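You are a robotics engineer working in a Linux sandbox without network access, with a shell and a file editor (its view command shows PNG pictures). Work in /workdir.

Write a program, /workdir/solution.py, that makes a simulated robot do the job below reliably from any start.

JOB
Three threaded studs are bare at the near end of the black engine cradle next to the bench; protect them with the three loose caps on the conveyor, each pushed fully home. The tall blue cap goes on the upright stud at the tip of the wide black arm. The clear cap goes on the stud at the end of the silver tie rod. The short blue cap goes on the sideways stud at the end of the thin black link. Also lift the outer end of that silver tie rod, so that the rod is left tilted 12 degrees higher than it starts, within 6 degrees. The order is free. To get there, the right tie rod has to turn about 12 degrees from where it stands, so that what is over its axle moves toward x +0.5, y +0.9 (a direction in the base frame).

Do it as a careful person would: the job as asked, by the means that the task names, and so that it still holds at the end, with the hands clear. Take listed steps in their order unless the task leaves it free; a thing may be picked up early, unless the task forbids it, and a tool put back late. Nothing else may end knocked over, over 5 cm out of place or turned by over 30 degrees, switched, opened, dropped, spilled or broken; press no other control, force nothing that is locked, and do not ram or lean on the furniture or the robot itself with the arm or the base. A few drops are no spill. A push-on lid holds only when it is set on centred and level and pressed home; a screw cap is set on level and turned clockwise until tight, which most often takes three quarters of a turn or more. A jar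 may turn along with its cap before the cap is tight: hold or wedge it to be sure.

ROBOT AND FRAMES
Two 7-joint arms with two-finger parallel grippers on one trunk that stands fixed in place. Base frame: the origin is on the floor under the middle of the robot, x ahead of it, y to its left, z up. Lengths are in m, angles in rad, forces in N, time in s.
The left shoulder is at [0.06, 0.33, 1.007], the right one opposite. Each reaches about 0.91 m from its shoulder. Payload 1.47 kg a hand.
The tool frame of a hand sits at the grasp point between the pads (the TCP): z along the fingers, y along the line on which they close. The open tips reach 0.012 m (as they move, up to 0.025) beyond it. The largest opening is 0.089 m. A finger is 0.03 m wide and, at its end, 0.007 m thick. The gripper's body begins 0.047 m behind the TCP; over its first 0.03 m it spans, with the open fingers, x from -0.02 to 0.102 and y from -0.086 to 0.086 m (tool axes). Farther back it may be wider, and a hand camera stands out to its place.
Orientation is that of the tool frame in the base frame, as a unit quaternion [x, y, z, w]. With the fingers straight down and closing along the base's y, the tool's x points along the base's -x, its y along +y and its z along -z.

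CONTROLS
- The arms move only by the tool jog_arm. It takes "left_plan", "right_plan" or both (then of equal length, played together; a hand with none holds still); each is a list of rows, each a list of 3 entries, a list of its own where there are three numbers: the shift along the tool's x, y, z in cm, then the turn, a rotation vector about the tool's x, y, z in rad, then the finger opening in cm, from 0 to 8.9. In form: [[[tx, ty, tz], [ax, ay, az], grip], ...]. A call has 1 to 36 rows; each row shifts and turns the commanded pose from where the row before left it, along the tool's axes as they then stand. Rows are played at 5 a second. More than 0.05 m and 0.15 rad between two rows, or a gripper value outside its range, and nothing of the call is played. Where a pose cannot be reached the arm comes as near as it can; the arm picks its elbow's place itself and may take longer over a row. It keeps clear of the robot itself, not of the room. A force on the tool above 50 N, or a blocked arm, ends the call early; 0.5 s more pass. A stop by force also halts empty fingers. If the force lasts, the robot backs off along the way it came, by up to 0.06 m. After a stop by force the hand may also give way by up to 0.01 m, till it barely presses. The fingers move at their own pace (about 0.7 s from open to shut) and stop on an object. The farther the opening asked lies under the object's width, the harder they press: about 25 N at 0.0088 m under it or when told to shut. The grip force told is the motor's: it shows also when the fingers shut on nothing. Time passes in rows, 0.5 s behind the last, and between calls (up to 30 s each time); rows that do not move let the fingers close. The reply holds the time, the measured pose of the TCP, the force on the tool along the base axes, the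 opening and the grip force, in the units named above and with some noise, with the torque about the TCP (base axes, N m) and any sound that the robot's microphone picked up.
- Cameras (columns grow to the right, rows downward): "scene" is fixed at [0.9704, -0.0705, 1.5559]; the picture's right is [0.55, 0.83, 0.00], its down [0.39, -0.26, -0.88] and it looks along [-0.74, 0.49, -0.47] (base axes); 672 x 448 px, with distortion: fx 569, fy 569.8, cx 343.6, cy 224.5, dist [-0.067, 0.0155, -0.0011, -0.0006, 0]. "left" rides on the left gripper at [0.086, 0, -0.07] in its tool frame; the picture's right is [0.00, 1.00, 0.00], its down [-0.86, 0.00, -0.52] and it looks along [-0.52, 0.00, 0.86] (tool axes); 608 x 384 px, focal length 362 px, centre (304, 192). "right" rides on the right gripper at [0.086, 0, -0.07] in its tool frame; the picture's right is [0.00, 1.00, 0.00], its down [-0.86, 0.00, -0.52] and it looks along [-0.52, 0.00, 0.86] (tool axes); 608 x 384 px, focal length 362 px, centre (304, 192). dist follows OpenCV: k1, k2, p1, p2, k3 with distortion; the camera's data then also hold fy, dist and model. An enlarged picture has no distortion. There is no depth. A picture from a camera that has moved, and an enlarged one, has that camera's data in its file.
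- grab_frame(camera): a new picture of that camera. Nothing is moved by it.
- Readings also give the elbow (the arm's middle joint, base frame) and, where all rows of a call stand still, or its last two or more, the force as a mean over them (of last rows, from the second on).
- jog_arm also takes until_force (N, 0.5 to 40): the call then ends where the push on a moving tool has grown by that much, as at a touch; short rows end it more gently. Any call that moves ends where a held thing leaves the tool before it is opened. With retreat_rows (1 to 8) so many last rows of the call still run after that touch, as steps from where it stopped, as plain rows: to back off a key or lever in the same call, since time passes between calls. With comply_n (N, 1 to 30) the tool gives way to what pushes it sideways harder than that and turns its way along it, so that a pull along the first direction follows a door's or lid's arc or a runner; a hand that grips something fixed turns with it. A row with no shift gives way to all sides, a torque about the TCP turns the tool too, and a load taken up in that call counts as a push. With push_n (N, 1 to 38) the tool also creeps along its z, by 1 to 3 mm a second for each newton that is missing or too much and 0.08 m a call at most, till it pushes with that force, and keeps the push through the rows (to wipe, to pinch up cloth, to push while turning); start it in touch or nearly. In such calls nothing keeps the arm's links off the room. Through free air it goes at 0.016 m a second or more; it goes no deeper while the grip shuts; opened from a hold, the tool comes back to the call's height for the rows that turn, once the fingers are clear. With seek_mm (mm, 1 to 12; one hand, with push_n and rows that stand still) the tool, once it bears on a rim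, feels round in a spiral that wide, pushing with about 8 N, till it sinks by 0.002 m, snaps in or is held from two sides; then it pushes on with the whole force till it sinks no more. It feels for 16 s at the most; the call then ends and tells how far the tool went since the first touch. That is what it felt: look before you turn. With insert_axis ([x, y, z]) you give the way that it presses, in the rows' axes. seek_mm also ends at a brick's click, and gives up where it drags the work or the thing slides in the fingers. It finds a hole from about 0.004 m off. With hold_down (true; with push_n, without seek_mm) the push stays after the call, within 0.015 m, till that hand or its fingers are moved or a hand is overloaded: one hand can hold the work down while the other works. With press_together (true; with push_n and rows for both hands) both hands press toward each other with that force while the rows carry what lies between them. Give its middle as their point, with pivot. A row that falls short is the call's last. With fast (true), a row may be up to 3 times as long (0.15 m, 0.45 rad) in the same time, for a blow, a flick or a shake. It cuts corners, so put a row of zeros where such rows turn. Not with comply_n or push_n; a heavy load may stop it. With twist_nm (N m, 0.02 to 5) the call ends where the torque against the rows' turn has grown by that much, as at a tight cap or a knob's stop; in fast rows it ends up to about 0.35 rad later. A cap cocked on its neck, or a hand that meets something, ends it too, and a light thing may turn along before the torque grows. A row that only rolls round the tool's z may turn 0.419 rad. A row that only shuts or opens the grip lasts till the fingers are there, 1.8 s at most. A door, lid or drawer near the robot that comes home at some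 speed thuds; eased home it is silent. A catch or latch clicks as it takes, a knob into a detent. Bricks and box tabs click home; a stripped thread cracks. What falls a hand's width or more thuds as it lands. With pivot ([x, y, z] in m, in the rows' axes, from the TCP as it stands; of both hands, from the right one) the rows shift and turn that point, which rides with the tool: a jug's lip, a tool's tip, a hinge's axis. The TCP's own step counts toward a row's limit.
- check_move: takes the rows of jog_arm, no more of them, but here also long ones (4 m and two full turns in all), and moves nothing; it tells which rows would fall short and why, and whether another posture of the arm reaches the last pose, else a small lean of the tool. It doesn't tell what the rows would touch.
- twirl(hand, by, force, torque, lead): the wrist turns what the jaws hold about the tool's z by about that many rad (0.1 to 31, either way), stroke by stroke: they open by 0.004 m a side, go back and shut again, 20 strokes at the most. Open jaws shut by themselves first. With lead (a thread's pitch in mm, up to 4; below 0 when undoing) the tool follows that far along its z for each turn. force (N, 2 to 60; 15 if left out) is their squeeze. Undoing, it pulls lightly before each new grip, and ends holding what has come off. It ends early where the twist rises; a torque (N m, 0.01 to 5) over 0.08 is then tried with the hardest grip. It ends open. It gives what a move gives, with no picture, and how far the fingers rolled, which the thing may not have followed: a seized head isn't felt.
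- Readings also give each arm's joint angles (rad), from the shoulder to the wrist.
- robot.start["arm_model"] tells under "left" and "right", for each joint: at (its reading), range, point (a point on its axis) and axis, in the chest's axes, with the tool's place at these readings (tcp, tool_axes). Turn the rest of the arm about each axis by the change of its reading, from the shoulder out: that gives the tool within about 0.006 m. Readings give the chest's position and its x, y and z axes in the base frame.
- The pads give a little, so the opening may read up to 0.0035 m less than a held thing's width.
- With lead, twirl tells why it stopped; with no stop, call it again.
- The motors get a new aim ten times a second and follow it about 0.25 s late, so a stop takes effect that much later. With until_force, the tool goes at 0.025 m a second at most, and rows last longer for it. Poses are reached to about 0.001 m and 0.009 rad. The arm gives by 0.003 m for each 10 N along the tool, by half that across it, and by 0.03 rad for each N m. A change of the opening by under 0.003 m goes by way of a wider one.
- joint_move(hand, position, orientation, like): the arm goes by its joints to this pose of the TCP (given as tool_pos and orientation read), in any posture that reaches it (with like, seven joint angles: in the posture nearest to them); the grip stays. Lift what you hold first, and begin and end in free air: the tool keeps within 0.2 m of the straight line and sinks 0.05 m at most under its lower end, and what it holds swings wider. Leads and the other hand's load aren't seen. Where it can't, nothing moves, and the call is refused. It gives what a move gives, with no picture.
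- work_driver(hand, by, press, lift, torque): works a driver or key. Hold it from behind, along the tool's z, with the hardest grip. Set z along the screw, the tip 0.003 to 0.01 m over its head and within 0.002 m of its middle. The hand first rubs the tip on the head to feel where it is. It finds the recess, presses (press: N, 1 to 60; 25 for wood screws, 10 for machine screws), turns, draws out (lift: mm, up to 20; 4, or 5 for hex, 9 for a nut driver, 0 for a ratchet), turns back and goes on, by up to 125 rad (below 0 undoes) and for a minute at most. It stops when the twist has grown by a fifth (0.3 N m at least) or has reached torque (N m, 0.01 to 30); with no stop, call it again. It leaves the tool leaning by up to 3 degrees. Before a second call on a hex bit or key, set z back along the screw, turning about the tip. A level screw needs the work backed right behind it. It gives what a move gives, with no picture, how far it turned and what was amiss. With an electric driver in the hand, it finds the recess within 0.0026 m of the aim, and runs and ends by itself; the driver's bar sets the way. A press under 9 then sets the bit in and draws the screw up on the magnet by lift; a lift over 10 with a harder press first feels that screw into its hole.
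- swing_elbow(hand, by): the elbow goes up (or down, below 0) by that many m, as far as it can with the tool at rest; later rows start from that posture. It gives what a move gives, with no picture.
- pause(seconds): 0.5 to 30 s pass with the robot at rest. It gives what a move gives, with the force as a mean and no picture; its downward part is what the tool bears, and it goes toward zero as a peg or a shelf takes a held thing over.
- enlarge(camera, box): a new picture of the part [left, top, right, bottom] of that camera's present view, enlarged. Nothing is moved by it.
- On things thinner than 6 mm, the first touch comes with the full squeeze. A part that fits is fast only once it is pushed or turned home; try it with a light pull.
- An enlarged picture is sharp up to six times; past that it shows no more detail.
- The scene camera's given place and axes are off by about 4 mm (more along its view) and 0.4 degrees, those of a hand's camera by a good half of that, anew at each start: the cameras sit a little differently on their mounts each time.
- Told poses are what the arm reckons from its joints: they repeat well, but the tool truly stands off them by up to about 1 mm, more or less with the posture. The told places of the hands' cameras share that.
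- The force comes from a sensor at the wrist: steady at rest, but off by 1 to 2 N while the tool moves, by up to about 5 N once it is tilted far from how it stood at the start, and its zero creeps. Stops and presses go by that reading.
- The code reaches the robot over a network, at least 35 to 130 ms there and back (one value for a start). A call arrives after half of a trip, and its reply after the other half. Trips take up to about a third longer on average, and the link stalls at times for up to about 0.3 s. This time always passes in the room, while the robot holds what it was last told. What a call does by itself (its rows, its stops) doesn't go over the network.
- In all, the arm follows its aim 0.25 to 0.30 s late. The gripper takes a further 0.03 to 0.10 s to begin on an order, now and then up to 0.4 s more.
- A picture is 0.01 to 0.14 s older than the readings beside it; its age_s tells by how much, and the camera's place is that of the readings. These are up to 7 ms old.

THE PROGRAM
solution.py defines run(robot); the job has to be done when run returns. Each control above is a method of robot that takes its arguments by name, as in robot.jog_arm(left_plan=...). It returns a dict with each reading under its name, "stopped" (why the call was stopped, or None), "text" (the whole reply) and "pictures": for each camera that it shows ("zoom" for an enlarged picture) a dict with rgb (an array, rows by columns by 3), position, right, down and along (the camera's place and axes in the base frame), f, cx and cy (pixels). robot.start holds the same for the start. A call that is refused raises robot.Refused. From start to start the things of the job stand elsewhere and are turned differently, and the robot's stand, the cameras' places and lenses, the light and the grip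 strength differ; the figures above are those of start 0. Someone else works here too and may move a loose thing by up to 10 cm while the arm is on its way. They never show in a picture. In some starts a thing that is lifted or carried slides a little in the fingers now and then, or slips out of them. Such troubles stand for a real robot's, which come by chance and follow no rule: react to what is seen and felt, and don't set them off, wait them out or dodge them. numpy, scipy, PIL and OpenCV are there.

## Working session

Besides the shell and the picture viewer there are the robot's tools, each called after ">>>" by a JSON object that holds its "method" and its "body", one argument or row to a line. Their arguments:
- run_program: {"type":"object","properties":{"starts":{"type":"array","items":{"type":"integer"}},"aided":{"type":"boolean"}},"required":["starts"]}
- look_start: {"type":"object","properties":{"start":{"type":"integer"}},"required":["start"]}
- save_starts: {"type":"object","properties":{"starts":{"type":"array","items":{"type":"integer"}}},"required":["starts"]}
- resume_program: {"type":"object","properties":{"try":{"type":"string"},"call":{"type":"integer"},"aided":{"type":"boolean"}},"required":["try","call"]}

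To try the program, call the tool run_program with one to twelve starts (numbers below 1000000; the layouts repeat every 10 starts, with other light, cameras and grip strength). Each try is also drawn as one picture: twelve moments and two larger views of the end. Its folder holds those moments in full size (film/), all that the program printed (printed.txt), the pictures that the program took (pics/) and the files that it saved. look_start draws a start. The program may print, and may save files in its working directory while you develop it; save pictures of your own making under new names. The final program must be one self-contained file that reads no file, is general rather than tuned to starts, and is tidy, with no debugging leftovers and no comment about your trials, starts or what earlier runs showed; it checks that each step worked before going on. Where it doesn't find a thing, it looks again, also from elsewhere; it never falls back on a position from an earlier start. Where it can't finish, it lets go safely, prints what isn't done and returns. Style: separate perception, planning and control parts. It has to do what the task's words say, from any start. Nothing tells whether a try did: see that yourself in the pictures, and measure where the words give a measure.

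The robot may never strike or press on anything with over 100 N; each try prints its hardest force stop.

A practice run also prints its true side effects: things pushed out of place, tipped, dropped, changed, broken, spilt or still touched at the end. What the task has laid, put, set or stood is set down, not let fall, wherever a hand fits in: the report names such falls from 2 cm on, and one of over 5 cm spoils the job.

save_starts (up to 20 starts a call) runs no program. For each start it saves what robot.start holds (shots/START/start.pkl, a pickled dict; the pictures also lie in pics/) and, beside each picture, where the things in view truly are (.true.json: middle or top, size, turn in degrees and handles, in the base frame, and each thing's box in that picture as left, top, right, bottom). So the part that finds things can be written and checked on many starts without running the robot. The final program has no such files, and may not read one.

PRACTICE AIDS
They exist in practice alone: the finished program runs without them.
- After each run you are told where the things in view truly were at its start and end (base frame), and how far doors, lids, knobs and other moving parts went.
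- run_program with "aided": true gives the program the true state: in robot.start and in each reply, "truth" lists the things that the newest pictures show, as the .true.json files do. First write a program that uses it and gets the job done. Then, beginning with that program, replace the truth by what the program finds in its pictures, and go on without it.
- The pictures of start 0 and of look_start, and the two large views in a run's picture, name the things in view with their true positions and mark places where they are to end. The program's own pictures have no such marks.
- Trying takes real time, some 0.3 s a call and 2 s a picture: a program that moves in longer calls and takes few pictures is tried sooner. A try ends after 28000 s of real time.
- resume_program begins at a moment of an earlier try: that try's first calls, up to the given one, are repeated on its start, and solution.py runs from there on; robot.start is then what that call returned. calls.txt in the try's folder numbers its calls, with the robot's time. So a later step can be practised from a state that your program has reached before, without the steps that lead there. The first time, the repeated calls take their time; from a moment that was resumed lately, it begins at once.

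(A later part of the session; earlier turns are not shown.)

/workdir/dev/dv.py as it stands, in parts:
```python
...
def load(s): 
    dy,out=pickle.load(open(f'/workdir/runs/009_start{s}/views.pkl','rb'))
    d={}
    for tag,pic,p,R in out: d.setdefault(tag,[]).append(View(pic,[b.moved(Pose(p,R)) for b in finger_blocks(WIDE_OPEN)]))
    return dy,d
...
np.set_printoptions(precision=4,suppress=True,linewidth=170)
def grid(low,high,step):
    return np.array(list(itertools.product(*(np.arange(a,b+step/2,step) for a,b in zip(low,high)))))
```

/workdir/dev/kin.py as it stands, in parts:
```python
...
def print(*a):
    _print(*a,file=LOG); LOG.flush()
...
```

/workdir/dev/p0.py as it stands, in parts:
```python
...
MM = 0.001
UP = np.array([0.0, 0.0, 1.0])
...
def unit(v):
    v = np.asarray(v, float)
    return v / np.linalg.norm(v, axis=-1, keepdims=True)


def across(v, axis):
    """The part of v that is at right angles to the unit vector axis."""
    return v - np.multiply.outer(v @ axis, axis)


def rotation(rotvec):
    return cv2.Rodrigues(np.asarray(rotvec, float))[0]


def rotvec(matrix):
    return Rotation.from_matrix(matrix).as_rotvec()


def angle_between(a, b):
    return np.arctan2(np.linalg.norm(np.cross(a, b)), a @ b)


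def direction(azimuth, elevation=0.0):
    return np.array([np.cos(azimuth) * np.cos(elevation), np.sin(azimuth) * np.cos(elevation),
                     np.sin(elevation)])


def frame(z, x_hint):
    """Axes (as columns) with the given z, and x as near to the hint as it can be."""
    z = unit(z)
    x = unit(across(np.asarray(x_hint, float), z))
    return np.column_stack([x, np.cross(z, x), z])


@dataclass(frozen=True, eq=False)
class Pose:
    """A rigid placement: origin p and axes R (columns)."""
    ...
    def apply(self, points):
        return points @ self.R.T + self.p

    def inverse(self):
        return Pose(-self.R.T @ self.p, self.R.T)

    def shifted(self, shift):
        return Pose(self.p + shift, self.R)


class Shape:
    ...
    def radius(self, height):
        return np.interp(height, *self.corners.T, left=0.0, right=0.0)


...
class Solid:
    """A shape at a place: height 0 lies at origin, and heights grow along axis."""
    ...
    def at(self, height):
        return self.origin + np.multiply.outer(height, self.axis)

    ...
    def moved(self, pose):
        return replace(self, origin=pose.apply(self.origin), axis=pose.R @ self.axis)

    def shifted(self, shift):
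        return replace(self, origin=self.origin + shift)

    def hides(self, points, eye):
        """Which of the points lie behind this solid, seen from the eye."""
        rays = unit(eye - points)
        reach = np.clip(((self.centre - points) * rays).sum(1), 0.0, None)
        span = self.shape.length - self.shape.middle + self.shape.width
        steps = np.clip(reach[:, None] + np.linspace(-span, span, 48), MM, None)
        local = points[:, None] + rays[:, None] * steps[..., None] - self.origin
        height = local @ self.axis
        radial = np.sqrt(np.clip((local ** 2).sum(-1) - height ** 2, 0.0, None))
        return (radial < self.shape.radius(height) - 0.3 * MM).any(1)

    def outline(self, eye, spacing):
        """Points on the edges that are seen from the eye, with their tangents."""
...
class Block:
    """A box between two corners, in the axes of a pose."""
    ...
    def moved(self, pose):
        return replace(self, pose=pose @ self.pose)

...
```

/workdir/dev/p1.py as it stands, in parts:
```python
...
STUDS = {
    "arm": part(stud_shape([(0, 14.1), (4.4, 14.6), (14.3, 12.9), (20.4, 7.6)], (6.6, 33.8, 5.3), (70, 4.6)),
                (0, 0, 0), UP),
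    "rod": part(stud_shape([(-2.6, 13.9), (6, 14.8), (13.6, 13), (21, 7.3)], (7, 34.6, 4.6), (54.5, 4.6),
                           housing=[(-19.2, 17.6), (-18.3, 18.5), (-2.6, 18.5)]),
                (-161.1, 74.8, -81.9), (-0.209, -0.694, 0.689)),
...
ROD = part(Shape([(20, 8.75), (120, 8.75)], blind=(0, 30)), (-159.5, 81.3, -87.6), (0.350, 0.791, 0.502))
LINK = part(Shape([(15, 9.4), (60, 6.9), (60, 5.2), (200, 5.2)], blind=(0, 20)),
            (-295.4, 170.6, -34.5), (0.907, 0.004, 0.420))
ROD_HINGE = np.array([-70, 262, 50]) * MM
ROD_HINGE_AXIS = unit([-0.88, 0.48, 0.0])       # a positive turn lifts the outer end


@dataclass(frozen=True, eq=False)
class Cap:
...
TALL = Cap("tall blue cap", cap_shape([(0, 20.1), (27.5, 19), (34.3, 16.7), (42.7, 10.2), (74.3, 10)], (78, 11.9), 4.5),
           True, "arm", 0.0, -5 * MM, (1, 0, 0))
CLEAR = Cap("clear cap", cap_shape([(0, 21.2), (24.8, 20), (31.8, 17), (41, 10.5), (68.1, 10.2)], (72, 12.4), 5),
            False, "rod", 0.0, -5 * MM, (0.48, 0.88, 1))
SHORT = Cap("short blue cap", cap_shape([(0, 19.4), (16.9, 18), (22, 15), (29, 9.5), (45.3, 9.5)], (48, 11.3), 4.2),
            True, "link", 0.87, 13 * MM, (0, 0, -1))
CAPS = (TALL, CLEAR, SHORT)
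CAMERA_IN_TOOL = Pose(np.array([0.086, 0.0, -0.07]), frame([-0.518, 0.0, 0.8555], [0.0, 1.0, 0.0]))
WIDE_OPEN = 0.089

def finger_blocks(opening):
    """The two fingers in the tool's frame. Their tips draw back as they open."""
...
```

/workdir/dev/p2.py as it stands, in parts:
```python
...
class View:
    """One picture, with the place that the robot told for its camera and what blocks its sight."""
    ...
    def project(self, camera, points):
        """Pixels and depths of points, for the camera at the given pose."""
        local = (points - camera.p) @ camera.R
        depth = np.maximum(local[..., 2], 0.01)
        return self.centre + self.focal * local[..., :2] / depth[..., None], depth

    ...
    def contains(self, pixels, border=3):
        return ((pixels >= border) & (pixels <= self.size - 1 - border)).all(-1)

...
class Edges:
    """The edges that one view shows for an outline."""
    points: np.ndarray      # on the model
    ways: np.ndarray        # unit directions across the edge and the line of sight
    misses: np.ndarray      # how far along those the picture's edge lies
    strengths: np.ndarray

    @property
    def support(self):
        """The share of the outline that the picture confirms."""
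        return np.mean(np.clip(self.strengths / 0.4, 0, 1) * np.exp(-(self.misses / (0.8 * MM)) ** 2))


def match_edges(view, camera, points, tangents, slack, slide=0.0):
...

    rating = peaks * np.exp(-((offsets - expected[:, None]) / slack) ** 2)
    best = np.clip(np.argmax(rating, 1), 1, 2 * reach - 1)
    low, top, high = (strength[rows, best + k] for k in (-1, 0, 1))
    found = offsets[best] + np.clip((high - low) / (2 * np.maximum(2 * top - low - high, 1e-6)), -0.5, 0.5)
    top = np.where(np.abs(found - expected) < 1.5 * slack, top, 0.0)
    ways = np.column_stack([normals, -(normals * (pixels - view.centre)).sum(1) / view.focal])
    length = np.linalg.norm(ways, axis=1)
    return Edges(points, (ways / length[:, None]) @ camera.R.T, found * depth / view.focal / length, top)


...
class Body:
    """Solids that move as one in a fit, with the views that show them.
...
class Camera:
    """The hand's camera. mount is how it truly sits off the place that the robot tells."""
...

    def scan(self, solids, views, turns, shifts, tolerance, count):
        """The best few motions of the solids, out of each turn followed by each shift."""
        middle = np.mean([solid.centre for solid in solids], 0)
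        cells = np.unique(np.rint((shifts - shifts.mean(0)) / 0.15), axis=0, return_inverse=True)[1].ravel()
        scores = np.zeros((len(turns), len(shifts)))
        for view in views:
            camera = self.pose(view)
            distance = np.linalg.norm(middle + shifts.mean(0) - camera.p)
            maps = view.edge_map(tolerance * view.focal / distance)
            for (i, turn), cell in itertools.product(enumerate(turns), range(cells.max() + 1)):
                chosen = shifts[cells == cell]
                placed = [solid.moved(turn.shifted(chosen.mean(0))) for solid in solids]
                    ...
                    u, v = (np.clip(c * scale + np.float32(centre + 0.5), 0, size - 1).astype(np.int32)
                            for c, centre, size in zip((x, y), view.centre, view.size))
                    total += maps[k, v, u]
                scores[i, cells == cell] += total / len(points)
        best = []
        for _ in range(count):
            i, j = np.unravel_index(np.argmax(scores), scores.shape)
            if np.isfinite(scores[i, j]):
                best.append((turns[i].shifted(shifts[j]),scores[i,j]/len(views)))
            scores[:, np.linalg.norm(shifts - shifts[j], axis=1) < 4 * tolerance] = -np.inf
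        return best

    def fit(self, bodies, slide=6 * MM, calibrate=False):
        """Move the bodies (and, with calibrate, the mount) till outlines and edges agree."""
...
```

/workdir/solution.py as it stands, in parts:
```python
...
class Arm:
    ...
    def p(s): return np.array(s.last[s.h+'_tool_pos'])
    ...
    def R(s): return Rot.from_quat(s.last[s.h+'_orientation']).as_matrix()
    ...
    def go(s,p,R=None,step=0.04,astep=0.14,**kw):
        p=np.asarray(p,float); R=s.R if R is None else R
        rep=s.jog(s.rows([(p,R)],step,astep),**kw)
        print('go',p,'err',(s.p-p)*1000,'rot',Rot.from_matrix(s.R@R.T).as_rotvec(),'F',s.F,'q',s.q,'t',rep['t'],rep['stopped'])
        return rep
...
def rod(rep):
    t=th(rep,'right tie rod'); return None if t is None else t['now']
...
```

```bash
cd /workdir/dev; cat > g6.py <<'E'
for f in ('p0.py','p1.py','p2.py','dv.py'): exec(open(f).read())
for s in range(10):
    st=pickle.load(open(f'../shots/{s}/start.pkl','rb')); print(s,st['left_tool_pos'],st['right_tool_pos'],np.round(st['left_joint angles'],1),np.round(st['right_orientation'],2))
print(np.array(st['arm_model']['left']['range']))
for s in (0,3,6,7,9,11):
    dy,d=load(s); cam=Camera(); o=[]
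    for cap,y in zip(CAPS,(0.22,0.32,0.42)):
        so=Solid(cap.shape,np.array([0.327,y,0.775])+dy,UP)
        r=[]
        for v in d['C']+d['C2']:
            px=v.project(v.told,so.at(np.linspace(0.15,0.7,8)*cap.shape.length))[0].round().astype(int)
            c=v.rgb[px[:,1],px[:,0]]; r.append(np.median((c[:,2]-c[:,0])/(c[:,2]+c[:,0])))
        o.append(np.round(r,2))
    print(s,*o)
E
python g6.py
```

```text
0 [0.1861, 0.2605, 1.3504] [0.318, 0.0402, 1.2563] [ 0.9 -0.5 -0.1  1.2 -0.1  2.4 -2.4] [ 0.  1.  0. -0.]
1 [0.3618, 0.439, 1.2569] [0.3151, 0.0577, 1.2568] [-0.9 -0.3  0.3  1.5  0.1  2.   2.7] [ 0.  1.  0. -0.]
2 [0.1863, 0.7101, 1.2573] [0.315, 0.0592, 1.2566] [-0.9 -0.1 -0.4  1.2 -0.   2.   1.9] [ 0.  1. -0.  0.]
3 [0.3195, 0.4489, 1.2569] [0.3193, 0.027, 1.2566] [-0.9 -0.5  0.3  1.6  0.1  2.   2.5] [0. 1. 0. 0.]
4 [0.1863, 0.71, 1.2571] [0.3202, 0.0052, 1.2565] [-1.1 -0.1 -0.1  1.2 -0.   2.   1.9] [ 0.  1. -0.  0.]
5 [0.1866, 0.7099, 1.2569] [0.3195, 0.0226, 1.2572] [-1.2 -0.1  0.   1.2  0.   2.   1.9] [0. 1. 0. 0.]
6 [0.3664, 0.3911, 1.2805] [0.3158, 0.0489, 1.2569] [-1.  -0.4  0.5  1.4  0.2  2.1  2.7] [0. 1. 0. 0.]
7 [0.3092, 0.3441, 1.2568] [0.3195, 0.0299, 1.257] [-0.9 -0.6  0.4  1.6  0.3  2.1  2.7] [0. 1. 0. 0.]
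8 [0.1868, 0.2593, 1.341] [0.3175, 0.0396, 1.2564] [ 0.9 -0.6 -0.1  1.3 -0.1  2.4 -2.4] [-0.  1.  0. -0.]
9 [0.1868, 0.7099, 1.2569] [0.3181, 0.0417, 1.2565] [-1.1 -0.1 -0.2  1.2 -0.   2.   1.9] [0. 1. 0. 0.]
[[-3.0543  3.0543]
 [-2.0246  2.0595]
 [-3.0543  3.0543]
 [-0.0524  3.1591]
 [-3.0543  3.0543]
 [-1.6581  3.1067]
 [-3.0543  3.0543]]
0 [0.3  0.29 0.28 0.3  0.29] [ 0.01  0.   -0.    0.   -0.01] [0.28 0.29 0.21 0.3  0.23]
3 [0.33 0.33 0.34 0.33 0.33] [0.04 0.04 0.03 0.04 0.03] [0.32 0.32 0.21 0.34 0.22]
6 [0.31 0.3  0.32 0.31 0.32] [0.03 0.03 0.02 0.02 0.02] [0.27 0.29 0.24 0.3  0.24]
7 [0.36 0.36 0.37 0.37 0.37] [0.08 0.06 0.07 0.07 0.07] [0.34 0.34 0.26 0.36 0.27]
9 [0.34 0.33 0.35 0.34 0.34] [0.05 0.06 0.05 0.06 0.05] [0.34 0.34 0.22 0.35 0.23]
11 [0.28 0.28 0.28 0.29 0.28] [-0.   -0.   -0.01 -0.   -0.01] [0.27 0.28 0.14 0.29 0.18]
```

```bash
cd /workdir/dev
python - <<'E'
s=open('p2.py').read()
s=s.replace("best.append((turns[i].shifted(shifts[j]),scores[i,j]/len(views)))","best.append(turns[i].shifted(shifts[j]))")
s=s.replace("np.unique(np.rint((shifts - shifts.mean(0)) / 0.15), axis=0","np.unique((shifts - shifts.min(0)) // 0.18, axis=0")
s=s.replace('''    strengths: np.ndarray

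    @property
    def support(self):
        """The share of the outline that the picture confirms."""
        return np.mean(np.clip(self.strengths / 0.4, 0, 1) * np.exp(-(self.misses / (0.8 * MM)) ** 2))
''','''    strengths: np.ndarray
    support: float          # the share of the outline that the picture confirms
''')
s=s.replace('''    return Edges(points, (ways / length[:, None]) @ camera.R.T, found * depth / view.focal / length, top)
''','''    support = np.mean(np.clip(top / 0.4, 0, 1) * np.exp(-(found / max(0.8 * MM * scale, 1.2)) ** 2))
    return Edges(points, (ways / length[:, None]) @ camera.R.T, found * depth / view.focal / length, top, support)
''')
s=s.replace('''    def scan(self,''','''    def blueness(self, solid, views):
        """How much bluer than red the solid's body looks, from 0 for grey to 1."""
        points = solid.at(np.linspace(0.15, 0.7, 8) * solid.shape.length)
        ratios = []
        for view in views:
            pixels = view.project(self.pose(view), points)[0]
            columns, rows = np.rint(pixels[view.contains(pixels)]).astype(int).T
            red, _, blue = view.rgb[rows, columns].T
            ratios.extend((blue - red) / (blue + red + 0.01))
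        return float(np.median(ratios)) if ratios else 0.0

    def scan(self,''',1)
open('p2.py','w').write(s)
s=open('p0.py').read()
s=s.replace('''@dataclass(frozen=True, eq=False)
class Pose:''','''def grid(low, high, step):
    """The points of a regular grid between two corners."""
    ticks = [np.arange(a, b + step / 2, step) for a, b in zip(low, high)]
    return np.stack(np.meshgrid(*ticks, indexing="ij"), -1).reshape(-1, 3)


@dataclass(frozen=True, eq=False)
class Pose:''',1)
s=s.replace('''    def hides(self, points, eye):
        """Which of the points lie behind this solid''','''    def surface(self):
        """Points spread over the solid's side."""
        heights = np.linspace(self.shape.corners[0, 0], self.shape.length, 12)
        axes = frame(self.axis, np.eye(3)[np.argmin(np.abs(self.axis))])
        ring = np.array([axes @ direction(a) for a in np.arange(16) * np.pi / 8])
        return (self.at(heights)[:, None] + self.shape.radius(heights)[:, None, None] * ring).reshape(-1, 3)

    def hides(self, points, eye):
        """Which of the points lie behind this solid''',1)
open('p0.py','w').write(s)
s=open('dv.py').read().split('def grid')[0]; open('dv.py','w').write(s)
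s=open('p1.py').read()
s=s.replace('''ROD_HINGE_AXIS = unit([-0.88, 0.48, 0.0])       # a positive turn lifts the outer end
''','''ROD_HINGE_AXIS = unit([-0.88, 0.48, 0.0])       # a positive turn lifts the outer end
PALLET = (np.array([-290, -80, -250]) * MM, np.array([60, 100, -205]) * MM)   # corners of its near end
FREE_HEIGHT = 0.17                              # from here up the hand passes over the near end
''')
s=s.rstrip()+'''


def hand_blocks(opening):
    """The fingers, the gripper's body with its camera, and the wrist, in the tool's frame."""
    return [*finger_blocks(opening),
            Block(np.array([-0.02, -0.086, -0.077]), np.array([0.102, 0.086, -0.047])),
            Block(np.array([-0.05, -0.086, -0.25]), np.array([0.11, 0.086, -0.077]))]


'''
open('p1.py','w').write(s)
E
cat > p3.py <<'E'
# ======================================================================================
# Perception: the cradle and the caps
# ======================================================================================

SEEN_FAR = 0.42     # the support at which a fit to far views is worth a closer look
SEEN = 0.5          # the support at which a fit to near views is trusted
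BLUE = 0.13         # the blueness that parts the blue caps from the clear one


class Cradle:
    """The cradle's near end, as it has been seen."""

    def __init__(self, pose):
        self.pose = pose
        self.studs = {name: stud.moved(pose) for name, stud in STUDS.items()}
        self.rod = ROD.moved(pose)
        self.hinge, self.hinge_axis = pose.apply(ROD_HINGE), pose.R @ ROD_HINGE_AXIS
        self.rod_start = self.studs["rod"].origin

    @property
    def heading(self):
        return rotvec(self.pose.R)[2]

    @property
    def rod_lift(self):
        """The angle by which the rod's outer end stands higher than it did at the start."""
        start, now = (across(p - self.hinge, self.hinge_axis) for p in (self.rod_start, self.studs["rod"].origin))
        return np.arctan2(np.cross(start, now) @ self.hinge_axis, start @ now)

    def rod_turn(self, angle):
        return Pose.turn(self.hinge, self.hinge_axis * angle)

    def move_rod(self, motion):
        self.rod = self.rod.moved(motion)
        self.studs["rod"] = self.studs["rod"].moved(motion)

    def seated(self, cap):
        """The cap as it lies when it is home."""
        stud = self.studs[cap.stud]
        return Solid(cap.shape, stud.origin, stud.axis)


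def locate_cradle(camera, views, around):
    """The cradle, roughly, from far views of the room round a point; None if it isn't there."""
    parts = [*STUDS.values(), ROD, LINK]
    middle = np.mean([p.centre for p in parts], 0)
    turns = [Pose.turn(middle, UP * angle) for angle in np.radians(np.arange(-24, 25, 3))]
    extent = np.array([0.16, 0.16, 0.08])
    found = []
    for pose in camera.scan(parts, views, turns, grid(around - extent, around + extent, 8 * MM) - middle, 4 * MM, 4):
        body = Body([p.moved(pose) for p in parts], views, turn=[0, 0, 0.05], pivot=pose.apply(middle))
        camera.fit([body])
        found.append((body.support, body.motion @ pose))
    support, pose = max(found, key=lambda pair: pair[0])
    return Cradle(pose) if support > SEEN_FAR - 0.07 else None


def measure_cradle(camera, rough, views):
    """The cradle, from near views of each stud, which also calibrate the camera; None if in doubt."""
    bodies = {name: Body([stud], views[name]) for name, stud in rough.studs.items()}
    camera.mount = Pose()
    camera.fit(list(bodies.values()), slide=12 * MM, calibrate=True)
    camera.fit(list(bodies.values()), slide=0) if False else None
    if min(body.support for body in bodies.values()) < SEEN:
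        return None
    studs = {name: body.fitted for name, body in bodies.items()}
    model, seen = STUDS["link"].origin, studs["link"].origin - studs["arm"].origin
    heading = np.arctan2(np.cross(model, seen)[2], model[:2] @ seen[:2])
    cradle = Cradle(Pose(studs["arm"].origin, rotation(UP * heading)))
    if np.linalg.norm(cradle.studs["link"].origin - studs["link"].origin) > 5 * MM:
        return None
    cradle.studs["rod"] = studs["rod"]
    cradle.rod = cradle.rod.moved(cradle.rod_turn(cradle.rod_lift))
    cradle.studs, cradle.rod_start = studs, studs["rod"].origin
    return cradle


def measure_rod(camera, cradle, views, cap=None):
    """Update the tie rod's place from near views; tells whether it was seen. cap is the one on its stud."""
    solids = [cradle.studs["rod"], cradle.rod] + ([cradle.seated(cap)] if cap else [])
    found = []
    for turn in (cradle.rod_turn(angle) for angle in np.radians([0, -2, 2, -4, 4, -6, -8, -10])):
        body = Body([solid.moved(turn) for solid in solids], views, shift=MM, turn=[0.004, 0.004, 0.03],
                    pivot=cradle.hinge, axes=frame(cradle.hinge_axis, UP))
        camera.fit([body])
        found.append((body.support, body.motion @ turn))
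        if body.support > SEEN + 0.15:
            break
    support, motion = max(found, key=lambda pair: pair[0])
    if support > SEEN:
        cradle.move_rod(motion)
    return support > SEEN


def best_cap_fit(camera, cap, bodies, least):
    """Fit each body; the best of those that have the cap's colour, if it has support enough."""
    for body in bodies:
        camera.fit([body])
    matches = [body for body in bodies
               if body.support > least and (camera.blueness(body.fitted, body.views) > BLUE) == cap.blue]
    return max(matches, key=lambda body: body.support).fitted if matches else None


def locate_standing_cap(camera, cap, views, low, high):
    """The cap, standing on its mouth between two corners; None if it isn't seen."""
    solid = Solid(cap.shape, np.zeros(3), UP)
    places = camera.scan([solid], views, [Pose()], grid(low, high, 5 * MM), 3 * MM, 10)
    return best_cap_fit(camera, cap, [Body([solid.moved(place)], views, turn=0) for place in places], SEEN_FAR + 0.05)


def confirm_cap(camera, cap, solid, view):
    """The cap, from one near view of the place where it was last seen; None if it isn't there."""
    nudges = camera.scan([solid], [view], [Pose()], grid([-0.016, -0.016, 0], [0.016, 0.016, 0], 2 * MM), 1.5 * MM, 2)
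    bodies = [Body([solid.moved(nudge)], [view], shift=[5 * MM, 5 * MM, 1.5 * MM], turn=0) for nudge in nudges]
    return best_cap_fit(camera, cap, bodies, SEEN)


def measure_held_cap(camera, cap, held, tool, view):
    """How the cap lies in the fingers, in the tool's frame, given how it lay last; None if it isn't seen."""
    solid = held.moved(tool)
    turns = [Pose.turn(solid.tip, tool.R[:, 1] * angle) for angle in np.radians(np.arange(-36, 37, 3))]
    slides = grid([-0.012, 0, -0.012], [0.012, 0, 0.024], 2 * MM) @ tool.R.T
    guesses = [solid] + [solid.moved(motion) for motion in camera.scan([solid], [view], turns, slides, 1.2 * MM, 3)]
    bodies = [Body([guess], [view], shift=[3 * MM, 0.5 * MM, 3 * MM], turn=np.radians([1.5, 4, 1.5]),
                   pivot=guess.tip, axes=tool.R) for guess in guesses]
    fitted = best_cap_fit(camera, cap, bodies, SEEN - 0.1)
    return fitted and fitted.moved(tool.inverse())


def locate_cap_on_stud(camera, cap, cradle, views):
    """The cap, anywhere along its stud; None if it isn't seen there."""
    home = cradle.seated(cap)
    slides = np.outer(np.arange(0, 46, 1.5) * MM, home.axis)
    guesses = [home] + [home.moved(motion) for motion in camera.scan([home], views, [Pose()], slides, 1.5 * MM, 2)]
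    bodies = [Body([guess], views, shift=[MM, MM, 5 * MM], turn=np.radians(1.5), axes=frame(home.axis, [1, 0, 0]))
              for guess in guesses]
    return best_cap_fit(camera, cap, bodies, SEEN)


E
sed -i '/if False else None/d' p3.py
cat > p4.py <<'E'
# ======================================================================================
# Planning
# ======================================================================================

class Setback(Exception):
    """A step could not be done, or did not come out as planned."""


class Kinematics:
    """The left arm's joints, from the robot's own model of them."""

    def __init__(self, start):
        model = start["arm_model"]["left"]
        chest = Pose(np.array(start["chest position"]), np.array(start["chest axes"]).T)
        self.readings, self.limits = np.array(model["at"]), np.array(model["range"])
        self.points, self.axes = chest.apply(np.array(model["point"])), unit(model["axis"]) @ chest.R.T
        self.tool = chest @ Pose(np.array(model["tcp"]), rotation(rotvec(np.array(model["tool_axes"]).T)))
        self.shoulder = self.points[1]

    def forward(self, joints):
        """The tool's pose, and a point and the direction of each joint's axis."""
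        chain, points, axes = Pose(), [], []
        for point, axis, angle in zip(self.points, self.axes, joints - self.readings):
            points.append(chain.apply(point))
            axes.append(chain.R @ axis)
            chain = chain @ Pose.turn(point, axis * angle)
        return chain @ self.tool, np.array(points), np.array(axes)

    def solve(self, pose, joints):
        """Joint angles that reach the pose, found from the given ones; None if there are none."""
        for _ in range(40):
            tool, points, axes = self.forward(joints)
            error = np.r_[pose.p - tool.p, 0.3 * rotvec(pose.R @ tool.R.T)]
            if np.linalg.norm(error) < 0.2 * MM:
                return joints
            jacobian = np.vstack([np.cross(axes, tool.p - points).T, 0.3 * axes.T])
            step = jacobian.T @ np.linalg.solve(jacobian @ jacobian.T + 1e-4 * np.eye(6), error)
            step *= min(1.0, 0.4 / np.abs(step).max())
            joints = np.clip(joints + step, self.limits[:, 0] + 0.1, self.limits[:, 1] - 0.1)
        return None

    def posture(self, pose):
        """Joint angles that reach the pose with the elbow up and the wrist untwisted, or None."""
        offset = pose.p - self.shoulder
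        seed = np.array([-np.arctan2(offset[1], offset[0]), -0.3, 0.0, 1.8, 0.0, 1.7, 0.0])
        seeds = [seed + roll * np.eye(7)[6] for roll in (-2.4, -1.2, 0.0, 1.2, 2.4)]
        seeds.sort(key=lambda s: np.linalg.norm(rotvec(pose.R @ self.forward(s)[0].R.T)))
        for seed in seeds[:2]:
            joints = self.solve(pose, seed)
            if joints is not None and abs(joints[6]) < 2.8 and abs(joints[4]) < 1.8 and joints[3] > 0.55:
                return joints
        return None

    def reaches(self, *poses):
        return all(self.posture(pose) is not None for pose in poses)


def backed(pose, distance):
    """The pose drawn back along the fingers."""
    return pose.shifted(-distance * pose.R[:, 2])


def plan_view(kinematics, target, azimuth, elevation, distance):
    """A pose from which the camera looks at the target, with the fingers above its line of sight."""
    along = -direction(azimuth, elevation)
    for roll in np.radians([0, 30, -30, 60, -60, 90, -90]):
        down = rotation(along * roll) @ unit(across(UP, along))
        camera = Pose(target - along * distance, np.column_stack([np.cross(down, along), down, along]))
        pose = camera @ CAMERA_IN_TOOL.inverse()
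        if kinematics.reaches(pose):
            return pose
    return None


def plan_raised(kinematics, pose, height):
    """The pose lifted to a height, and drawn toward the shoulder as far as reach demands."""
    raised = pose.shifted(UP * max(0.0, height - pose.p[2]))
    inward = unit(across(kinematics.shoulder - pose.p, UP))
    for distance in np.arange(0, 0.2, 0.02):
        if kinematics.reaches(raised.shifted(inward * distance)):
            return raised.shifted(inward * distance)
    raise Setback("the arm does not reach the height for travel")


def usual_hold(cap):
    """How the cap is meant to lie in the tool's frame."""
    axis = np.array([np.sin(cap.lean), 0.0, -np.cos(cap.lean)])
    return Solid(cap.shape, cap.depth * UP - axis * cap.shape.length, axis)


def tool_pose(held, placed, camera_side):
    """The pose at which a cap, held so, lies as placed, with the camera toward a side of it."""
    return (Pose(placed.origin, frame(placed.axis, camera_side))
            @ Pose(held.origin, frame(held.axis, [1.0, 0.0, 0.0])).inverse())


def clearance(pose, opening, points):
    """How near the hand comes to any of the points."""
    return min(block.moved(pose).distance(points).min() for block in hand_blocks(opening))


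def plan_pick(kinematics, cradle, held, placed, neighbours):
    """A pose that takes or leaves a standing cap, with room for the hand on its way down."""
    obstacles = np.vstack([cradle.pose.apply(grid(*PALLET, 0.015)), *(solid.surface() for solid in neighbours)])
    upright = abs(held.axis[2]) > 0.9
    best_side = cradle.heading + (0.0 if upright else np.pi / 2)
    for swing in np.radians([0, 20, -20, 45, -45, 70, -70, 90, -90, 135, -135, 180]):
        pose = tool_pose(held, placed, direction(best_side + swing))
        descent = [pose.shifted(UP * height) for height in (0.0, 0.025, 0.05, 0.15)]
        if min(clearance(p, PICK_OPENING, obstacles) for p in descent) > 5 * MM and kinematics.reaches(*descent[::3]):
            return pose
    raise Setback("there is no room for the hand at the cap")


def plan_fitting(kinematics, cradle, cap, held):
    """The poses at which the held cap stands just off its stud, and at which it is home."""
    seated, stud = cradle.seated(cap), cradle.studs[cap.stud]
    for swing in np.radians([0, 20, -20, 40, -40]):
        home = tool_pose(held, seated, rotation(stud.axis * swing) @ cradle.pose.R @ cap.camera_side)
        ready = home.shifted(stud.axis * (stud.shape.length + 12 * MM))
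        if kinematics.reaches(ready, home):
            return ready, home
    raise Setback("the arm does not reach the stud")


def plan_rod_grip(cradle, capped):
    """The pose that holds the rod near its outer end. With the cap on, the hand leans away from that."""
    outward = -unit(across(cradle.rod.axis, UP))
    axes = frame(-UP + outward * (0.18 if capped else -0.27), outward)
    return backed(Pose(cradle.rod.at(42 * MM), axes), 12 * MM)


E
sed -i 's/^WIDE_OPEN = 0.089/WIDE_OPEN = 0.089\nPICK_OPENING = 0.05/' p1.py
cat > p5.py <<'E'
# ======================================================================================
# Control
# ======================================================================================

ROWS_PER_CALL = 36
TOUCH = 2.5             # N: the growth of force that ends a careful move
RIGHT_HAND_PARK = np.array([0.28, -0.15, 1.35])


def read_pose(reply, side):
    return Pose(np.array(reply[side + "_tool_pos"]), Rotation.from_quat(reply[side + "_orientation"]).as_matrix())


def jog_rows(start, poses, opening, step):
    """The rows that lead from start through the poses on straight lines."""
    rows = []
    for pose in poses:
        shift, turn = pose.p - start.p, rotvec(start.R.T @ pose.R)
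        count = max(1, int(np.ceil(max(np.linalg.norm(shift) / step, np.linalg.norm(turn) / 0.14))))
        for k in range(count):
            axes = start.R @ rotation(turn * k / count)
            rows.append([(100 * shift @ axes / count).tolist(), (turn / count).tolist(), 100 * opening])
        start = pose
    return rows


def park_right_hand(robot):
    pose = read_pose(robot.start, "right")
    robot.jog_arm(right_plan=jog_rows(pose, [Pose(RIGHT_HAND_PARK, pose.R)], 0.088, 0.04))


class Hand:
    """The left hand: its moves, its camera's pictures and its latest readings."""

    def __init__(self, robot, kinematics):
        self.robot, self.kinematics = robot, kinematics
        self.grip = WIDE_OPEN
        self.snapped = False    # whether a cap has been heard to snap on, and not to pop off since
        self.note(robot.start)
        self.aim = self.pose    # the commanded pose, from which rows count

    def note(self, reply):
        if "left_tool_pos" in reply:
            self.pose = read_pose(reply, "left")
            self.force = np.array(reply["left_ft_force"])
            self.opening = reply["left_gripper_width"]
        heard = str(reply.get("heard", ""))
        if "snap" in heard or "pop" in heard:
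            self.snapped = heard.rfind("snap") > heard.rfind("pop")
        return reply

    def call(self, control, **arguments):
        try:
            return self.note(getattr(self.robot, control)(**arguments))
        except self.robot.Refused as refusal:
            raise Setback(f"{control} was refused: {refusal}") from refusal

    def play(self, rows, **limits):
        """Play rows; tells whether they were stopped."""
        return any(self.call("jog_arm", left_plan=rows[k:k + ROWS_PER_CALL], **limits)["stopped"]
                   for k in range(0, len(rows), ROWS_PER_CALL))

    def move(self, *poses, step=0.04, slack=8 * MM):
        """Go through the poses on straight lines, and check that the tool arrives."""
        stopped = self.play(jog_rows(self.aim, poses, self.grip, step))
        self.arrive(poses[-1], stopped, slack)

    def swing(self, pose):
        """Go to a pose by the joints, into a posture that suits it."""
        joints = self.kinematics.posture(pose)
        if joints is None:
            raise Setback("a pose is out of reach")
        reply = self.call("joint_move", hand="left", position=pose.p.tolist(), like=joints.tolist(),
                          orientation=Rotation.from_matrix(pose.R).as_quat().tolist())
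        self.arrive(pose, reply["stopped"], 8 * MM)

    def arrive(self, pose, stopped, slack):
        if stopped or np.linalg.norm(self.pose.p - pose.p) > slack:
            self.aim = self.pose
            raise Setback("the hand did not get to where it was sent")
        self.aim = pose

    def settle(self, pose, step=0.02):
        """Go to a pose in free air, and take out what the arm misses it by."""
        self.move(pose, step=step)
        for _ in range(2):
            if np.linalg.norm(self.pose.p - pose.p) > MM:
                self.aim = self.pose
                self.move(pose)

    def feel(self, pose, step=5 * MM, force=TOUCH):
        """Go straight toward a pose, slowly; tells whether a touch ended the move."""
        way = pose.p - self.aim.p
        touched = self.play(jog_rows(self.aim, [pose], self.grip, step), until_force=force)
        self.aim = pose.shifted(unit(way) * ((self.pose.p - pose.p) @ unit(way))) if touched else pose
        return touched

    def resting_force(self):
        self.call("pause", seconds=0.5)
        return self.force

    def set_grip(self, opening):
        if opening != self.grip:
            self.grip = opening
            self.play(jog_rows(self.aim, [self.aim], opening, 1.0))

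    def look(self, target=None, zoom=1.0):
        """A view from where the hand is: whole, or enlarged round a target."""
        picture = self.call("grab_frame", camera="left")["pictures"]["left"] if target is None else None
        if picture is None:
            lens = self.robot.start["pictures"]["left"]
            size = np.array(lens["rgb"].shape[1::-1])
            local = (self.pose @ CAMERA_IN_TOOL).inverse().apply(target)
            pixel = np.array([lens["cx"], lens["cy"]]) + lens["f"] * local[:2] / local[2]
            corner = np.clip(pixel - size / zoom / 2, 0, size - size / zoom)
            box = [int(round(edge)) for edge in (*corner, *(corner + size / zoom))]
            picture = self.call("enlarge", camera="left", box=box)["pictures"]["zoom"]
        return View(picture, [block.moved(self.pose) for block in finger_blocks(self.opening)])

    @property
    def holding(self):
        return self.grip == 0 and self.opening > 12 * MM


def reach_carefully(hand, pose):
    """Go the last way to a pose; a real touch on the way is a setback."""
    free = hand.resting_force()
    for _ in range(4):
        if not hand.feel(pose, step=0.01, force=TOUCH + 1):
            return
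        if np.linalg.norm(hand.resting_force() - free) > 1.5:
            break
    raise Setback("the hand met something on its way")


def push_home(hand, home, axis, yielding):
    """Slide the held cap down its stud and press till it snaps on; tells whether it did.

    Where the cap catches, the sideways force shows which way the stud wants it to go.
    A yielding stud sinks under a press, so the press on it is kept short.
    """
    hand.snapped = False
    free = hand.resting_force()

    def load():
        force = hand.resting_force() - free
        return force @ axis, across(force, axis), (hand.pose.p - home.p) @ axis

    for _ in range(10):
        touched = hand.feel(home.shifted(-axis * MM))
        push, sideways, way_left = load()
        if hand.snapped or not hand.holding:
            return hand.snapped
        if not touched or way_left < 3 * MM:
            break
        if np.linalg.norm(sideways) > 0.4:
            correction = unit(sideways) * (1.5 if way_left > 15 * MM else 0.7) * MM
            home = home.shifted(correction)
            hand.move(hand.aim.shifted(axis * 3 * MM), hand.aim.shifted(axis * 3 * MM + correction))
        elif push > 1.5:
            return False
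    else:
        return False

    for _ in range(5 if yielding else 8):
        ease = 0.0 if yielding else sideways * 0.12 * MM
        hand.move(hand.aim.shifted(ease - axis * (2.0 if yielding else 1.2) * MM), slack=0.02)
        push, sideways, _ = load()
        if hand.snapped or push > 15 or not hand.holding:
            break
    return hand.snapped


E
cat > p6.py <<'E'
# ======================================================================================
# The job
# ======================================================================================

TRIES = 3
ROD_LIFT = np.radians(12)
ROD_MARGIN = np.radians(4)          # the rod is left within this of the asked lift
ROD_SINKING = np.radians(2)         # pressing its cap on lowers the rod by about this much
HOME_GAP = 3 * MM                   # a cap that is seen farther than this from its seat isn't home

# Where the search begins: the middle of the left arm's reach beside it, then the room around.
CRADLE_AREAS = [np.array([0.42 + x, 0.61 + y, 0.99]) for x, y in [(0, 0), (0, -0.15), (0.1, 0), (-0.1, 0.1)]]
# The conveyor runs out from under the cradle's pallet: corners of the room over it, in the cradle's frame.
CONVEYOR = (np.array([-0.37, -0.50, -0.29]), np.array([-0.12, -0.06, -0.21]))

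# Views as azimuth and elevation (degrees, in the cradle's axes where it is known) and distance.
CRADLE_VIEWS = [(-110, 55, 0.48), (50, 75, 0.42)]
CONVEYOR_VIEWS = [[(0, 45, 0.33), (-50, 55, 0.36), (40, 70, 0.36)],
                  [(-20, 60, 0.45), (-80, 65, 0.42), (20, 50, 0.4)]]
STUD_VIEWS = {"arm": [(-120, 35, 0.24), (150, 38, 0.24)],
              "rod": [(-10, 52, 0.28), (100, 62, 0.28), (160, 45, 0.28)],
              "link": [(-15, 55, 0.27), (-150, 55, 0.25), (-90, 60, 0.25)]}


class Job:
    def __init__(self, robot):
        self.kinematics = Kinematics(robot.start)
        self.hand = Hand(robot, self.kinematics)
        self.camera = Camera()
        self.cradle = None
        self.loose = {}         # cap: where it was last seen standing
        self.fitted = set()     # the caps that have been let go on their studs
        self.held = None        # how the cap in the hand lies in the tool's frame

    # ---- Getting about and looking ----

    def travel(self, pose):
        """Go to a pose: up, across and down, at a height that clears what lies between."""
        cradle = self.cradle.pose if self.cradle else None
        if cradle is None:
            height = max(area[2] for area in CRADLE_AREAS) + FREE_HEIGHT + 0.05
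        elif max(cradle.inverse().apply(p)[1] for p in (self.hand.aim.p, pose.p)) > PALLET[0][1] - 0.02:
            height = cradle.p[2] + FREE_HEIGHT
        else:
            height = cradle.p[2] - 0.02
        above = plan_raised(self.kinematics, pose, height)
        if self.hand.aim.p[2] < height - 0.005:
            self.hand.move(plan_raised(self.kinematics, self.hand.aim, height))
        self.hand.swing(above)
        if np.linalg.norm(above.p - pose.p) > 1e-6:
            self.hand.move(pose)

    def views(self, target, stations, zoom=1.0):
        """Views of a target from those of the stations that the arm reaches."""
        self.hand.set_grip(WIDE_OPEN)
        heading = self.cradle.heading if self.cradle else 0.0
        views = []
        for azimuth, elevation, distance in stations:
            pose = plan_view(self.kinematics, target, heading + np.radians(azimuth), np.radians(elevation), distance)
            if pose:
                self.travel(pose)
                views.append(self.hand.look(target if zoom > 1 else None, zoom))
        return views

    def stud_views(self, name, zoom, count=3):
        return self.views(self.cradle.studs[name].at(0.025), STUD_VIEWS[name][:count], zoom)

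    def find_cradle(self):
        for area in CRADLE_AREAS + CRADLE_AREAS[:1]:
            self.cradle = None
            views = self.views(area, CRADLE_VIEWS)
            self.cradle = locate_cradle(self.camera, views, area) if len(views) > 1 else None
            if self.cradle:
                self.cradle = measure_cradle(self.camera, self.cradle, {n: self.stud_views(n, 2.3) for n in STUDS})
            if self.cradle:
                return
        raise Setback("the cradle was not found")

    def find_caps(self, wanted):
        """Look over the conveyor for the caps that aren't on their studs, till the wanted one is seen."""
        corners = self.cradle.pose.apply(grid(*CONVEYOR, 0.04))
        middle = self.cradle.pose.apply(np.mean(CONVEYOR, 0) + [0.0, 0.05, 0.035])
        for stations in CONVEYOR_VIEWS:
            views = self.views(middle, stations)
            found = {cap: locate_standing_cap(self.camera, cap, views, corners.min(0), corners.max(0))
                     for cap in CAPS if cap not in self.fitted}
            self.loose = {cap: solid for cap, solid in found.items() if solid}
            if wanted in self.loose:
                return
        raise Setback("it was not found")

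    def look_at_rod(self):
        for count in (2, 3):
            if measure_rod(self.camera, self.cradle, self.stud_views("rod", 1.8, count),
                           CLEAR if CLEAR in self.fitted else None):
                return
        raise Setback("the tie rod was not seen")

    def look_at_held(self, cap):
        """Update how the cap lies in the fingers."""
        for zoom in (1.25, 1.05):
            if not self.hand.holding:
                raise Setback("it has slipped out of the fingers")
            view = self.hand.look(self.held.moved(self.hand.pose).centre, zoom)
            held = measure_held_cap(self.camera, cap, self.held, self.hand.pose, view)
            if held:
                self.held = held
                return True
        return False

    # ---- The caps ----

    def neighbours(self, cap):
        return [solid for other, solid in self.loose.items() if other is not cap]

    def pick(self, cap):
        """Take a standing cap by its flange, after a last look at it from close above."""
        hand, hold = self.hand, usual_hold(cap)
        for _ in range(TRIES):
            if cap not in self.loose:
                self.find_caps(cap)
            pose = plan_pick(self.kinematics, self.cradle, hold, self.loose[cap], self.neighbours(cap))
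            hand.set_grip(PICK_OPENING)
            self.travel(pose.shifted(UP * 0.06))
            solid = self.loose.pop(cap)
            solid = confirm_cap(self.camera, cap, solid, hand.look(solid.centre, 1.6))
            if solid:
                break
        else:
            raise Setback("it is not where it was seen")
        pose = plan_pick(self.kinematics, self.cradle, hold, solid, self.neighbours(cap))
        hand.settle(pose.shifted(UP * 0.04))
        reach_carefully(hand, pose)
        hand.set_grip(0.0)
        if abs(hand.opening - 2 * cap.shape.corners[-1, 1]) > 5 * MM:
            raise Setback("the fingers did not close on its flange")
        self.held, self.home_place = solid.moved(hand.pose.inverse()), solid
        hand.move(pose.shifted(UP * 0.06), step=0.02)

    def put_back(self, cap):
        """Stand the held cap where it was taken from."""
        pose = plan_pick(self.kinematics, self.cradle, self.held, self.home_place, self.neighbours(cap))
        self.travel(pose.shifted(UP * 0.05))
        self.look_at_held(cap)
        pose = plan_pick(self.kinematics, self.cradle, self.held, self.home_place, self.neighbours(cap))
        self.hand.settle(pose.shifted(UP * 0.02))
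        self.hand.feel(pose.shifted(-UP * 3 * MM), step=3 * MM)
        self.let_go(UP)

    def let_go(self, way=None):
        """Open the fingers and draw them off, along themselves unless a way is given."""
        self.hand.set_grip(PICK_OPENING)
        self.held = None
        aim = self.hand.aim
        self.hand.move(backed(aim, 0.05) if way is None else aim.shifted(way * 0.06), step=0.02, slack=0.02)

    def line_up(self, cap):
        """Bring the held cap's mouth just off its stud; gives the pose at which it is home."""
        hand, axis = self.hand, self.cradle.studs[cap.stud].axis
        for _ in range(TRIES):
            before = self.held
            seen = self.look_at_held(cap)
            ready, home = plan_fitting(self.kinematics, self.cradle, cap, self.held)
            if angle_between(self.held.axis, usual_hold(cap).axis) > np.radians(25):
                raise Setback("it has turned too far in the fingers")
            if np.linalg.norm(hand.pose.p - ready.p) > 0.05:
                self.travel(ready)
                continue
            hand.settle(ready)
            if seen and np.linalg.norm(self.held.origin - before.origin) < 2 * MM:
                break
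        return home

    def fit_cap(self, cap):
        """Pick a cap, push it home on its stud and let go."""
        hand, stud = self.hand, self.cradle.studs[cap.stud]
        self.pick(cap)
        for _ in range(TRIES):
            home = self.line_up(cap)
            ready = hand.aim
            if push_home(hand, home, stud.axis, yielding=cap.stud == "rod"):
                self.fitted.add(cap)
                self.let_go()
                return
            hand.move(ready, step=0.01)
        raise Setback("it did not snap on")

    # ---- The tie rod ----

    def lift_rod(self, lift):
        """Turn the rod about its hinge till it stands so much higher than at the start."""
        hand, cradle = self.hand, self.cradle
        for _ in range(TRIES):
            self.look_at_rod()
            angle = lift - cradle.rod_lift
            if abs(angle) < np.radians(1.5):
                return
            grip = plan_rod_grip(cradle, capped=CLEAR in self.fitted)
            hand.set_grip(0.045)
            self.travel(backed(grip, 0.09))
            hand.settle(backed(grip, 0.04))
            reach_carefully(hand, grip)
            hand.set_grip(0.0)
            if abs(hand.opening - 2 * cradle.rod.shape.width) > 4 * MM:
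                raise Setback("the fingers did not close on the rod")
            hand.move(*(cradle.rod_turn(angle * k / 4) @ grip for k in range(1, 5)), step=4 * MM, slack=0.02)
            cradle.move_rod(cradle.rod_turn(angle))
            self.let_go()
        raise Setback("it does not stay where it is put")

    def work(self):
        self.find_cradle()
        self.fit_cap(TALL)
        self.lift_rod(ROD_LIFT + ROD_SINKING)
        self.fit_cap(CLEAR)
        self.fit_cap(SHORT)
        for cap in CAPS:
            views = self.stud_views(cap.stud, 1.8, 2)
            if cap.stud == "rod":
                print(measure_rod(self.camera, self.cradle, views, cap), np.degrees(self.cradle.rod_lift))
            solid = locate_cap_on_stud(self.camera, cap, self.cradle, views)
            print(cap.name, solid and (solid.origin - self.cradle.studs[cap.stud].origin) @ solid.axis)


def run(robot):
    park_right_hand(robot)
    Job(robot).work()
E
cat > dbg.py <<'E'


# ---- dev logging ----
import time as _time, pickle as _pickle, functools as _ft
np.set_printoptions(precision=4, suppress=True, linewidth=200)
_LOG = open('log.txt', 'w'); _N = [0, 0.0]; _VIEWS = []
def _log(*a):
    print(*a, file=_LOG); _LOG.flush()
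_call = Hand.call
def _call2(self, control, **kw):
    rep = _call(self, control, **kw); _N[0] += 1; _N[1] = rep.get('t', _N[1])
    if control in ('jog_arm', 'joint_move', 'pause'):
        tr = [(t['name'][:9], t['centre'], t.get('tilt')) if 'cap' in t['name'] else t['now'] for t in rep.get('truth', []) if 'cap' in t['name'] or t['name'] == 'right tie rod']
        _log(f"  {_N[0]+1} t{_N[1]} {control[:5]}{len(kw.get('left_plan', []))}{'u' if 'until_force' in kw else ''}", self.pose.p, 'F', self.force, 'w', self.opening,
             np.round(rep['left_joint angles'], 1) if control == 'joint_move' else '', rep.get('heard', ''), (rep['stopped'] or '')[:60], tr or '')
    else:
        _log(f"  {_N[0]+1} t{_N[1]} {control}", rep.get('heard', ''))
    return rep
Hand.call = _call2
_look = Hand.look
def _look2(self, *a, **k):
    v = _look(self, *a, **k); v.n = _N[0] + 1; v.tool = self.pose; v.opening = self.opening; return v
Hand.look = _look2
_fit = Camera.fit; _FITS = []
def _fit2(self, bodies, *a, **k):
    r = _fit(self, bodies, *a, **k)
    for b in bodies: _FITS.append((b, self.mount))
    return r
Camera.fit = _fit2
def _show(x):
    if isinstance(x, Solid): return f"{x.origin} {x.axis.round(3)}"
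    if isinstance(x, Cradle): return f"{x.pose.p} {np.degrees(x.heading):.2f} " + ' '.join(_show(s) for s in x.studs.values())
    return str(x)
_REC = []
def _wrap(name):
    f = globals()[name]
    def g(*a, **k):
        _FITS.clear(); t0 = _time.time(); r = f(*a, **k)
        cap = next((x.name for x in a if isinstance(x, Cap)), '')
        cr = next((x for x in a if isinstance(x, Cradle)), None)
        _log('SEE', name, cap, _show(r), 'sup', [round(b.support, 2) for b, _ in _FITS], f"lift {np.degrees(cr.rod_lift):.1f}" if cr else '', f"{_time.time()-t0:.1f}s")
        if name == 'measure_cradle': _log('    mount', a[0].mount.p * 1000, np.degrees(rotvec(a[0].mount.R)))
        fits = _FITS if name == 'measure_cradle' else sorted(_FITS, key=lambda x: -x[0].support)[:1]
        for b, m in fits:
            for v in b.views:
                c = v.told @ m
                _REC.append((name, cap, v.n, v.project(c, b.outline(v, c.p)[0])[0].astype(np.float32), b.support, (v.tool.p, v.tool.R, v.opening, m.p, m.R)))
        _pickle.dump(_REC, open('fits.pkl', 'wb'))
        return r
    globals()[name] = g
for _n in [n for n in list(globals()) if n.startswith(('locate_', 'measure_', 'confirm_'))]: _wrap(_n)
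def _wrapm(name):
    f = getattr(Job, name)
    def g(self, *a, **k):
        _log('JOB', name, *[getattr(x, 'name', '') for x in a])
        try: return f(self, *a, **k)
        except Setback as e:
            _log('SETBACK', name, e); raise
    setattr(Job, name, g)
for _n in vars(Job).copy():
    if not _n.startswith('_') and callable(getattr(Job, _n)) and _n not in ('travel', 'views', 'stud_views', 'neighbours', 'look_at_held'): _wrapm(_n)
E
cat > build.sh <<'E'
#!/bin/bash
cd /workdir/dev; cat p0.py p1.py p2.py p3.py p4.py p5.py p6.py "$@" > /workdir/solution.py; python -c "import ast;ast.parse(open('/workdir/solution.py').read())"
E
chmod +x build.sh; ./build.sh dbg.py; python -m pyflakes ../solution.py 2>&1 | head
```

```text
python3.13: No module named pyflakes
```

>>> {"method": "run_program", "body": {
  "starts": [3],
  "aided": true
}}

```text
start 3: the program crashed; ended at 202 s after 125 calls; force stops 0; side effects: none; picture: runs/010_start3/film.png
truly, at the start (base frame, m): right ball joint stud middle [0.575, 0.533, 1.043], turned to -0.0 degrees (shut -180.0, open 180.0); right tie rod stud middle [0.411, 0.598, 0.954], turned to 0.0 degrees (shut -180.0, open 180.0); right link stud middle [0.278, 0.683, 0.989], turned to 0.0 degrees (shut -180.0, open 180.0); right tie rod middle [0.443, 0.674, 0.98], turned to -0.1 degrees (shut 0.0, open 20.0); right stabiliser link middle [0.398, 0.704, 1.046], turned to -0.0 degrees (shut 0.0, open 70.0); right control arm middle [0.564, 0.725, 1.018], turned to -0.1 degrees (shut 0.0, open 14.0)
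truly, at the end (base frame, m): right tie rod stud middle [0.402, 0.58, 1.0], turned to -0.0 degrees (shut -180.0, open 180.0); right link stud middle [0.278, 0.683, 0.989], turned to 0.0 degrees (shut -180.0, open 180.0); right tie rod middle [0.435, 0.659, 1.009], turned to 11.5 degrees (shut 0.0, open 20.0); right stabiliser link middle [0.398, 0.704, 1.046], turned to -0.0 degrees (shut 0.0, open 70.0); ball joint cap middle [0.575, 0.533, 1.066], turned -90.0 degrees; right control arm middle [0.564, 0.725, 1.018], turned to -0.1 degrees (shut 0.0, open 14.0); short link cap middle [0.327, 0.42, 0.799], turned -90.0 degrees; tie rod cap middle [0.327, 0.32, 0.811], turned -90.0 degrees; flange nut middle [0.433, 1.045, 1.14], turned -90.0 degrees; flange nut middle [0.508, 1.039, 1.157], turned -90.0 degrees
truly, parts that move: right ball joint stud turns from -180 (shut) to 180 (open) degrees: -0 at the start, -0 to -0 on the way, 0 at the end; right tie rod stud turns from -180 (shut) to 180 (open) degrees: 0 at the start, 0 to 0 on the way, -0 at the end; right link stud turns from -180 (shut) to 180 (open) degrees: 0 at the start, 0 to 0 on the way, 0 at the end; right tie rod turns from 0 (shut) to 20 (open) degrees: -0.1 at the start, -0.2 to 11.5 on the way, 11.5 at the end; right stabiliser link turns from 0 (shut) to 70 (open) degrees: -0 at the start, -0 to -0 on the way, -0 at the end; right control arm turns from 0 (shut) to 14 (open) degrees: -0.1 at the start, -0.1 to -0.1 on the way, -0.1 at the end
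Traceback (most recent call last):
  File "solution.py", line 1243, in run
    Job(robot).work()
    ~~~~~~~~~~~~~~~^^
  File "solution.py", line 1299, in g
    try: return f(self, *a, **k)
                ~^^^^^^^^^^^^^^^
  File "solution.py", line 1230, in work
    self.lift_rod(ROD_LIFT + ROD_SINKING)
    ~~~~~~~~~~~~~^^^^^^^^^^^^^^^^^^^^^^^^
  File "solution.py", line 1299, in g
    try: return f(self, *a, **k)
                ~^^^^^^^^^^^^^^^
  File "solution.py", line 1225, in lift_rod
    raise Setback("it does not stay where it is put")
<run_path>.Setback: it does not stay where it is put
```

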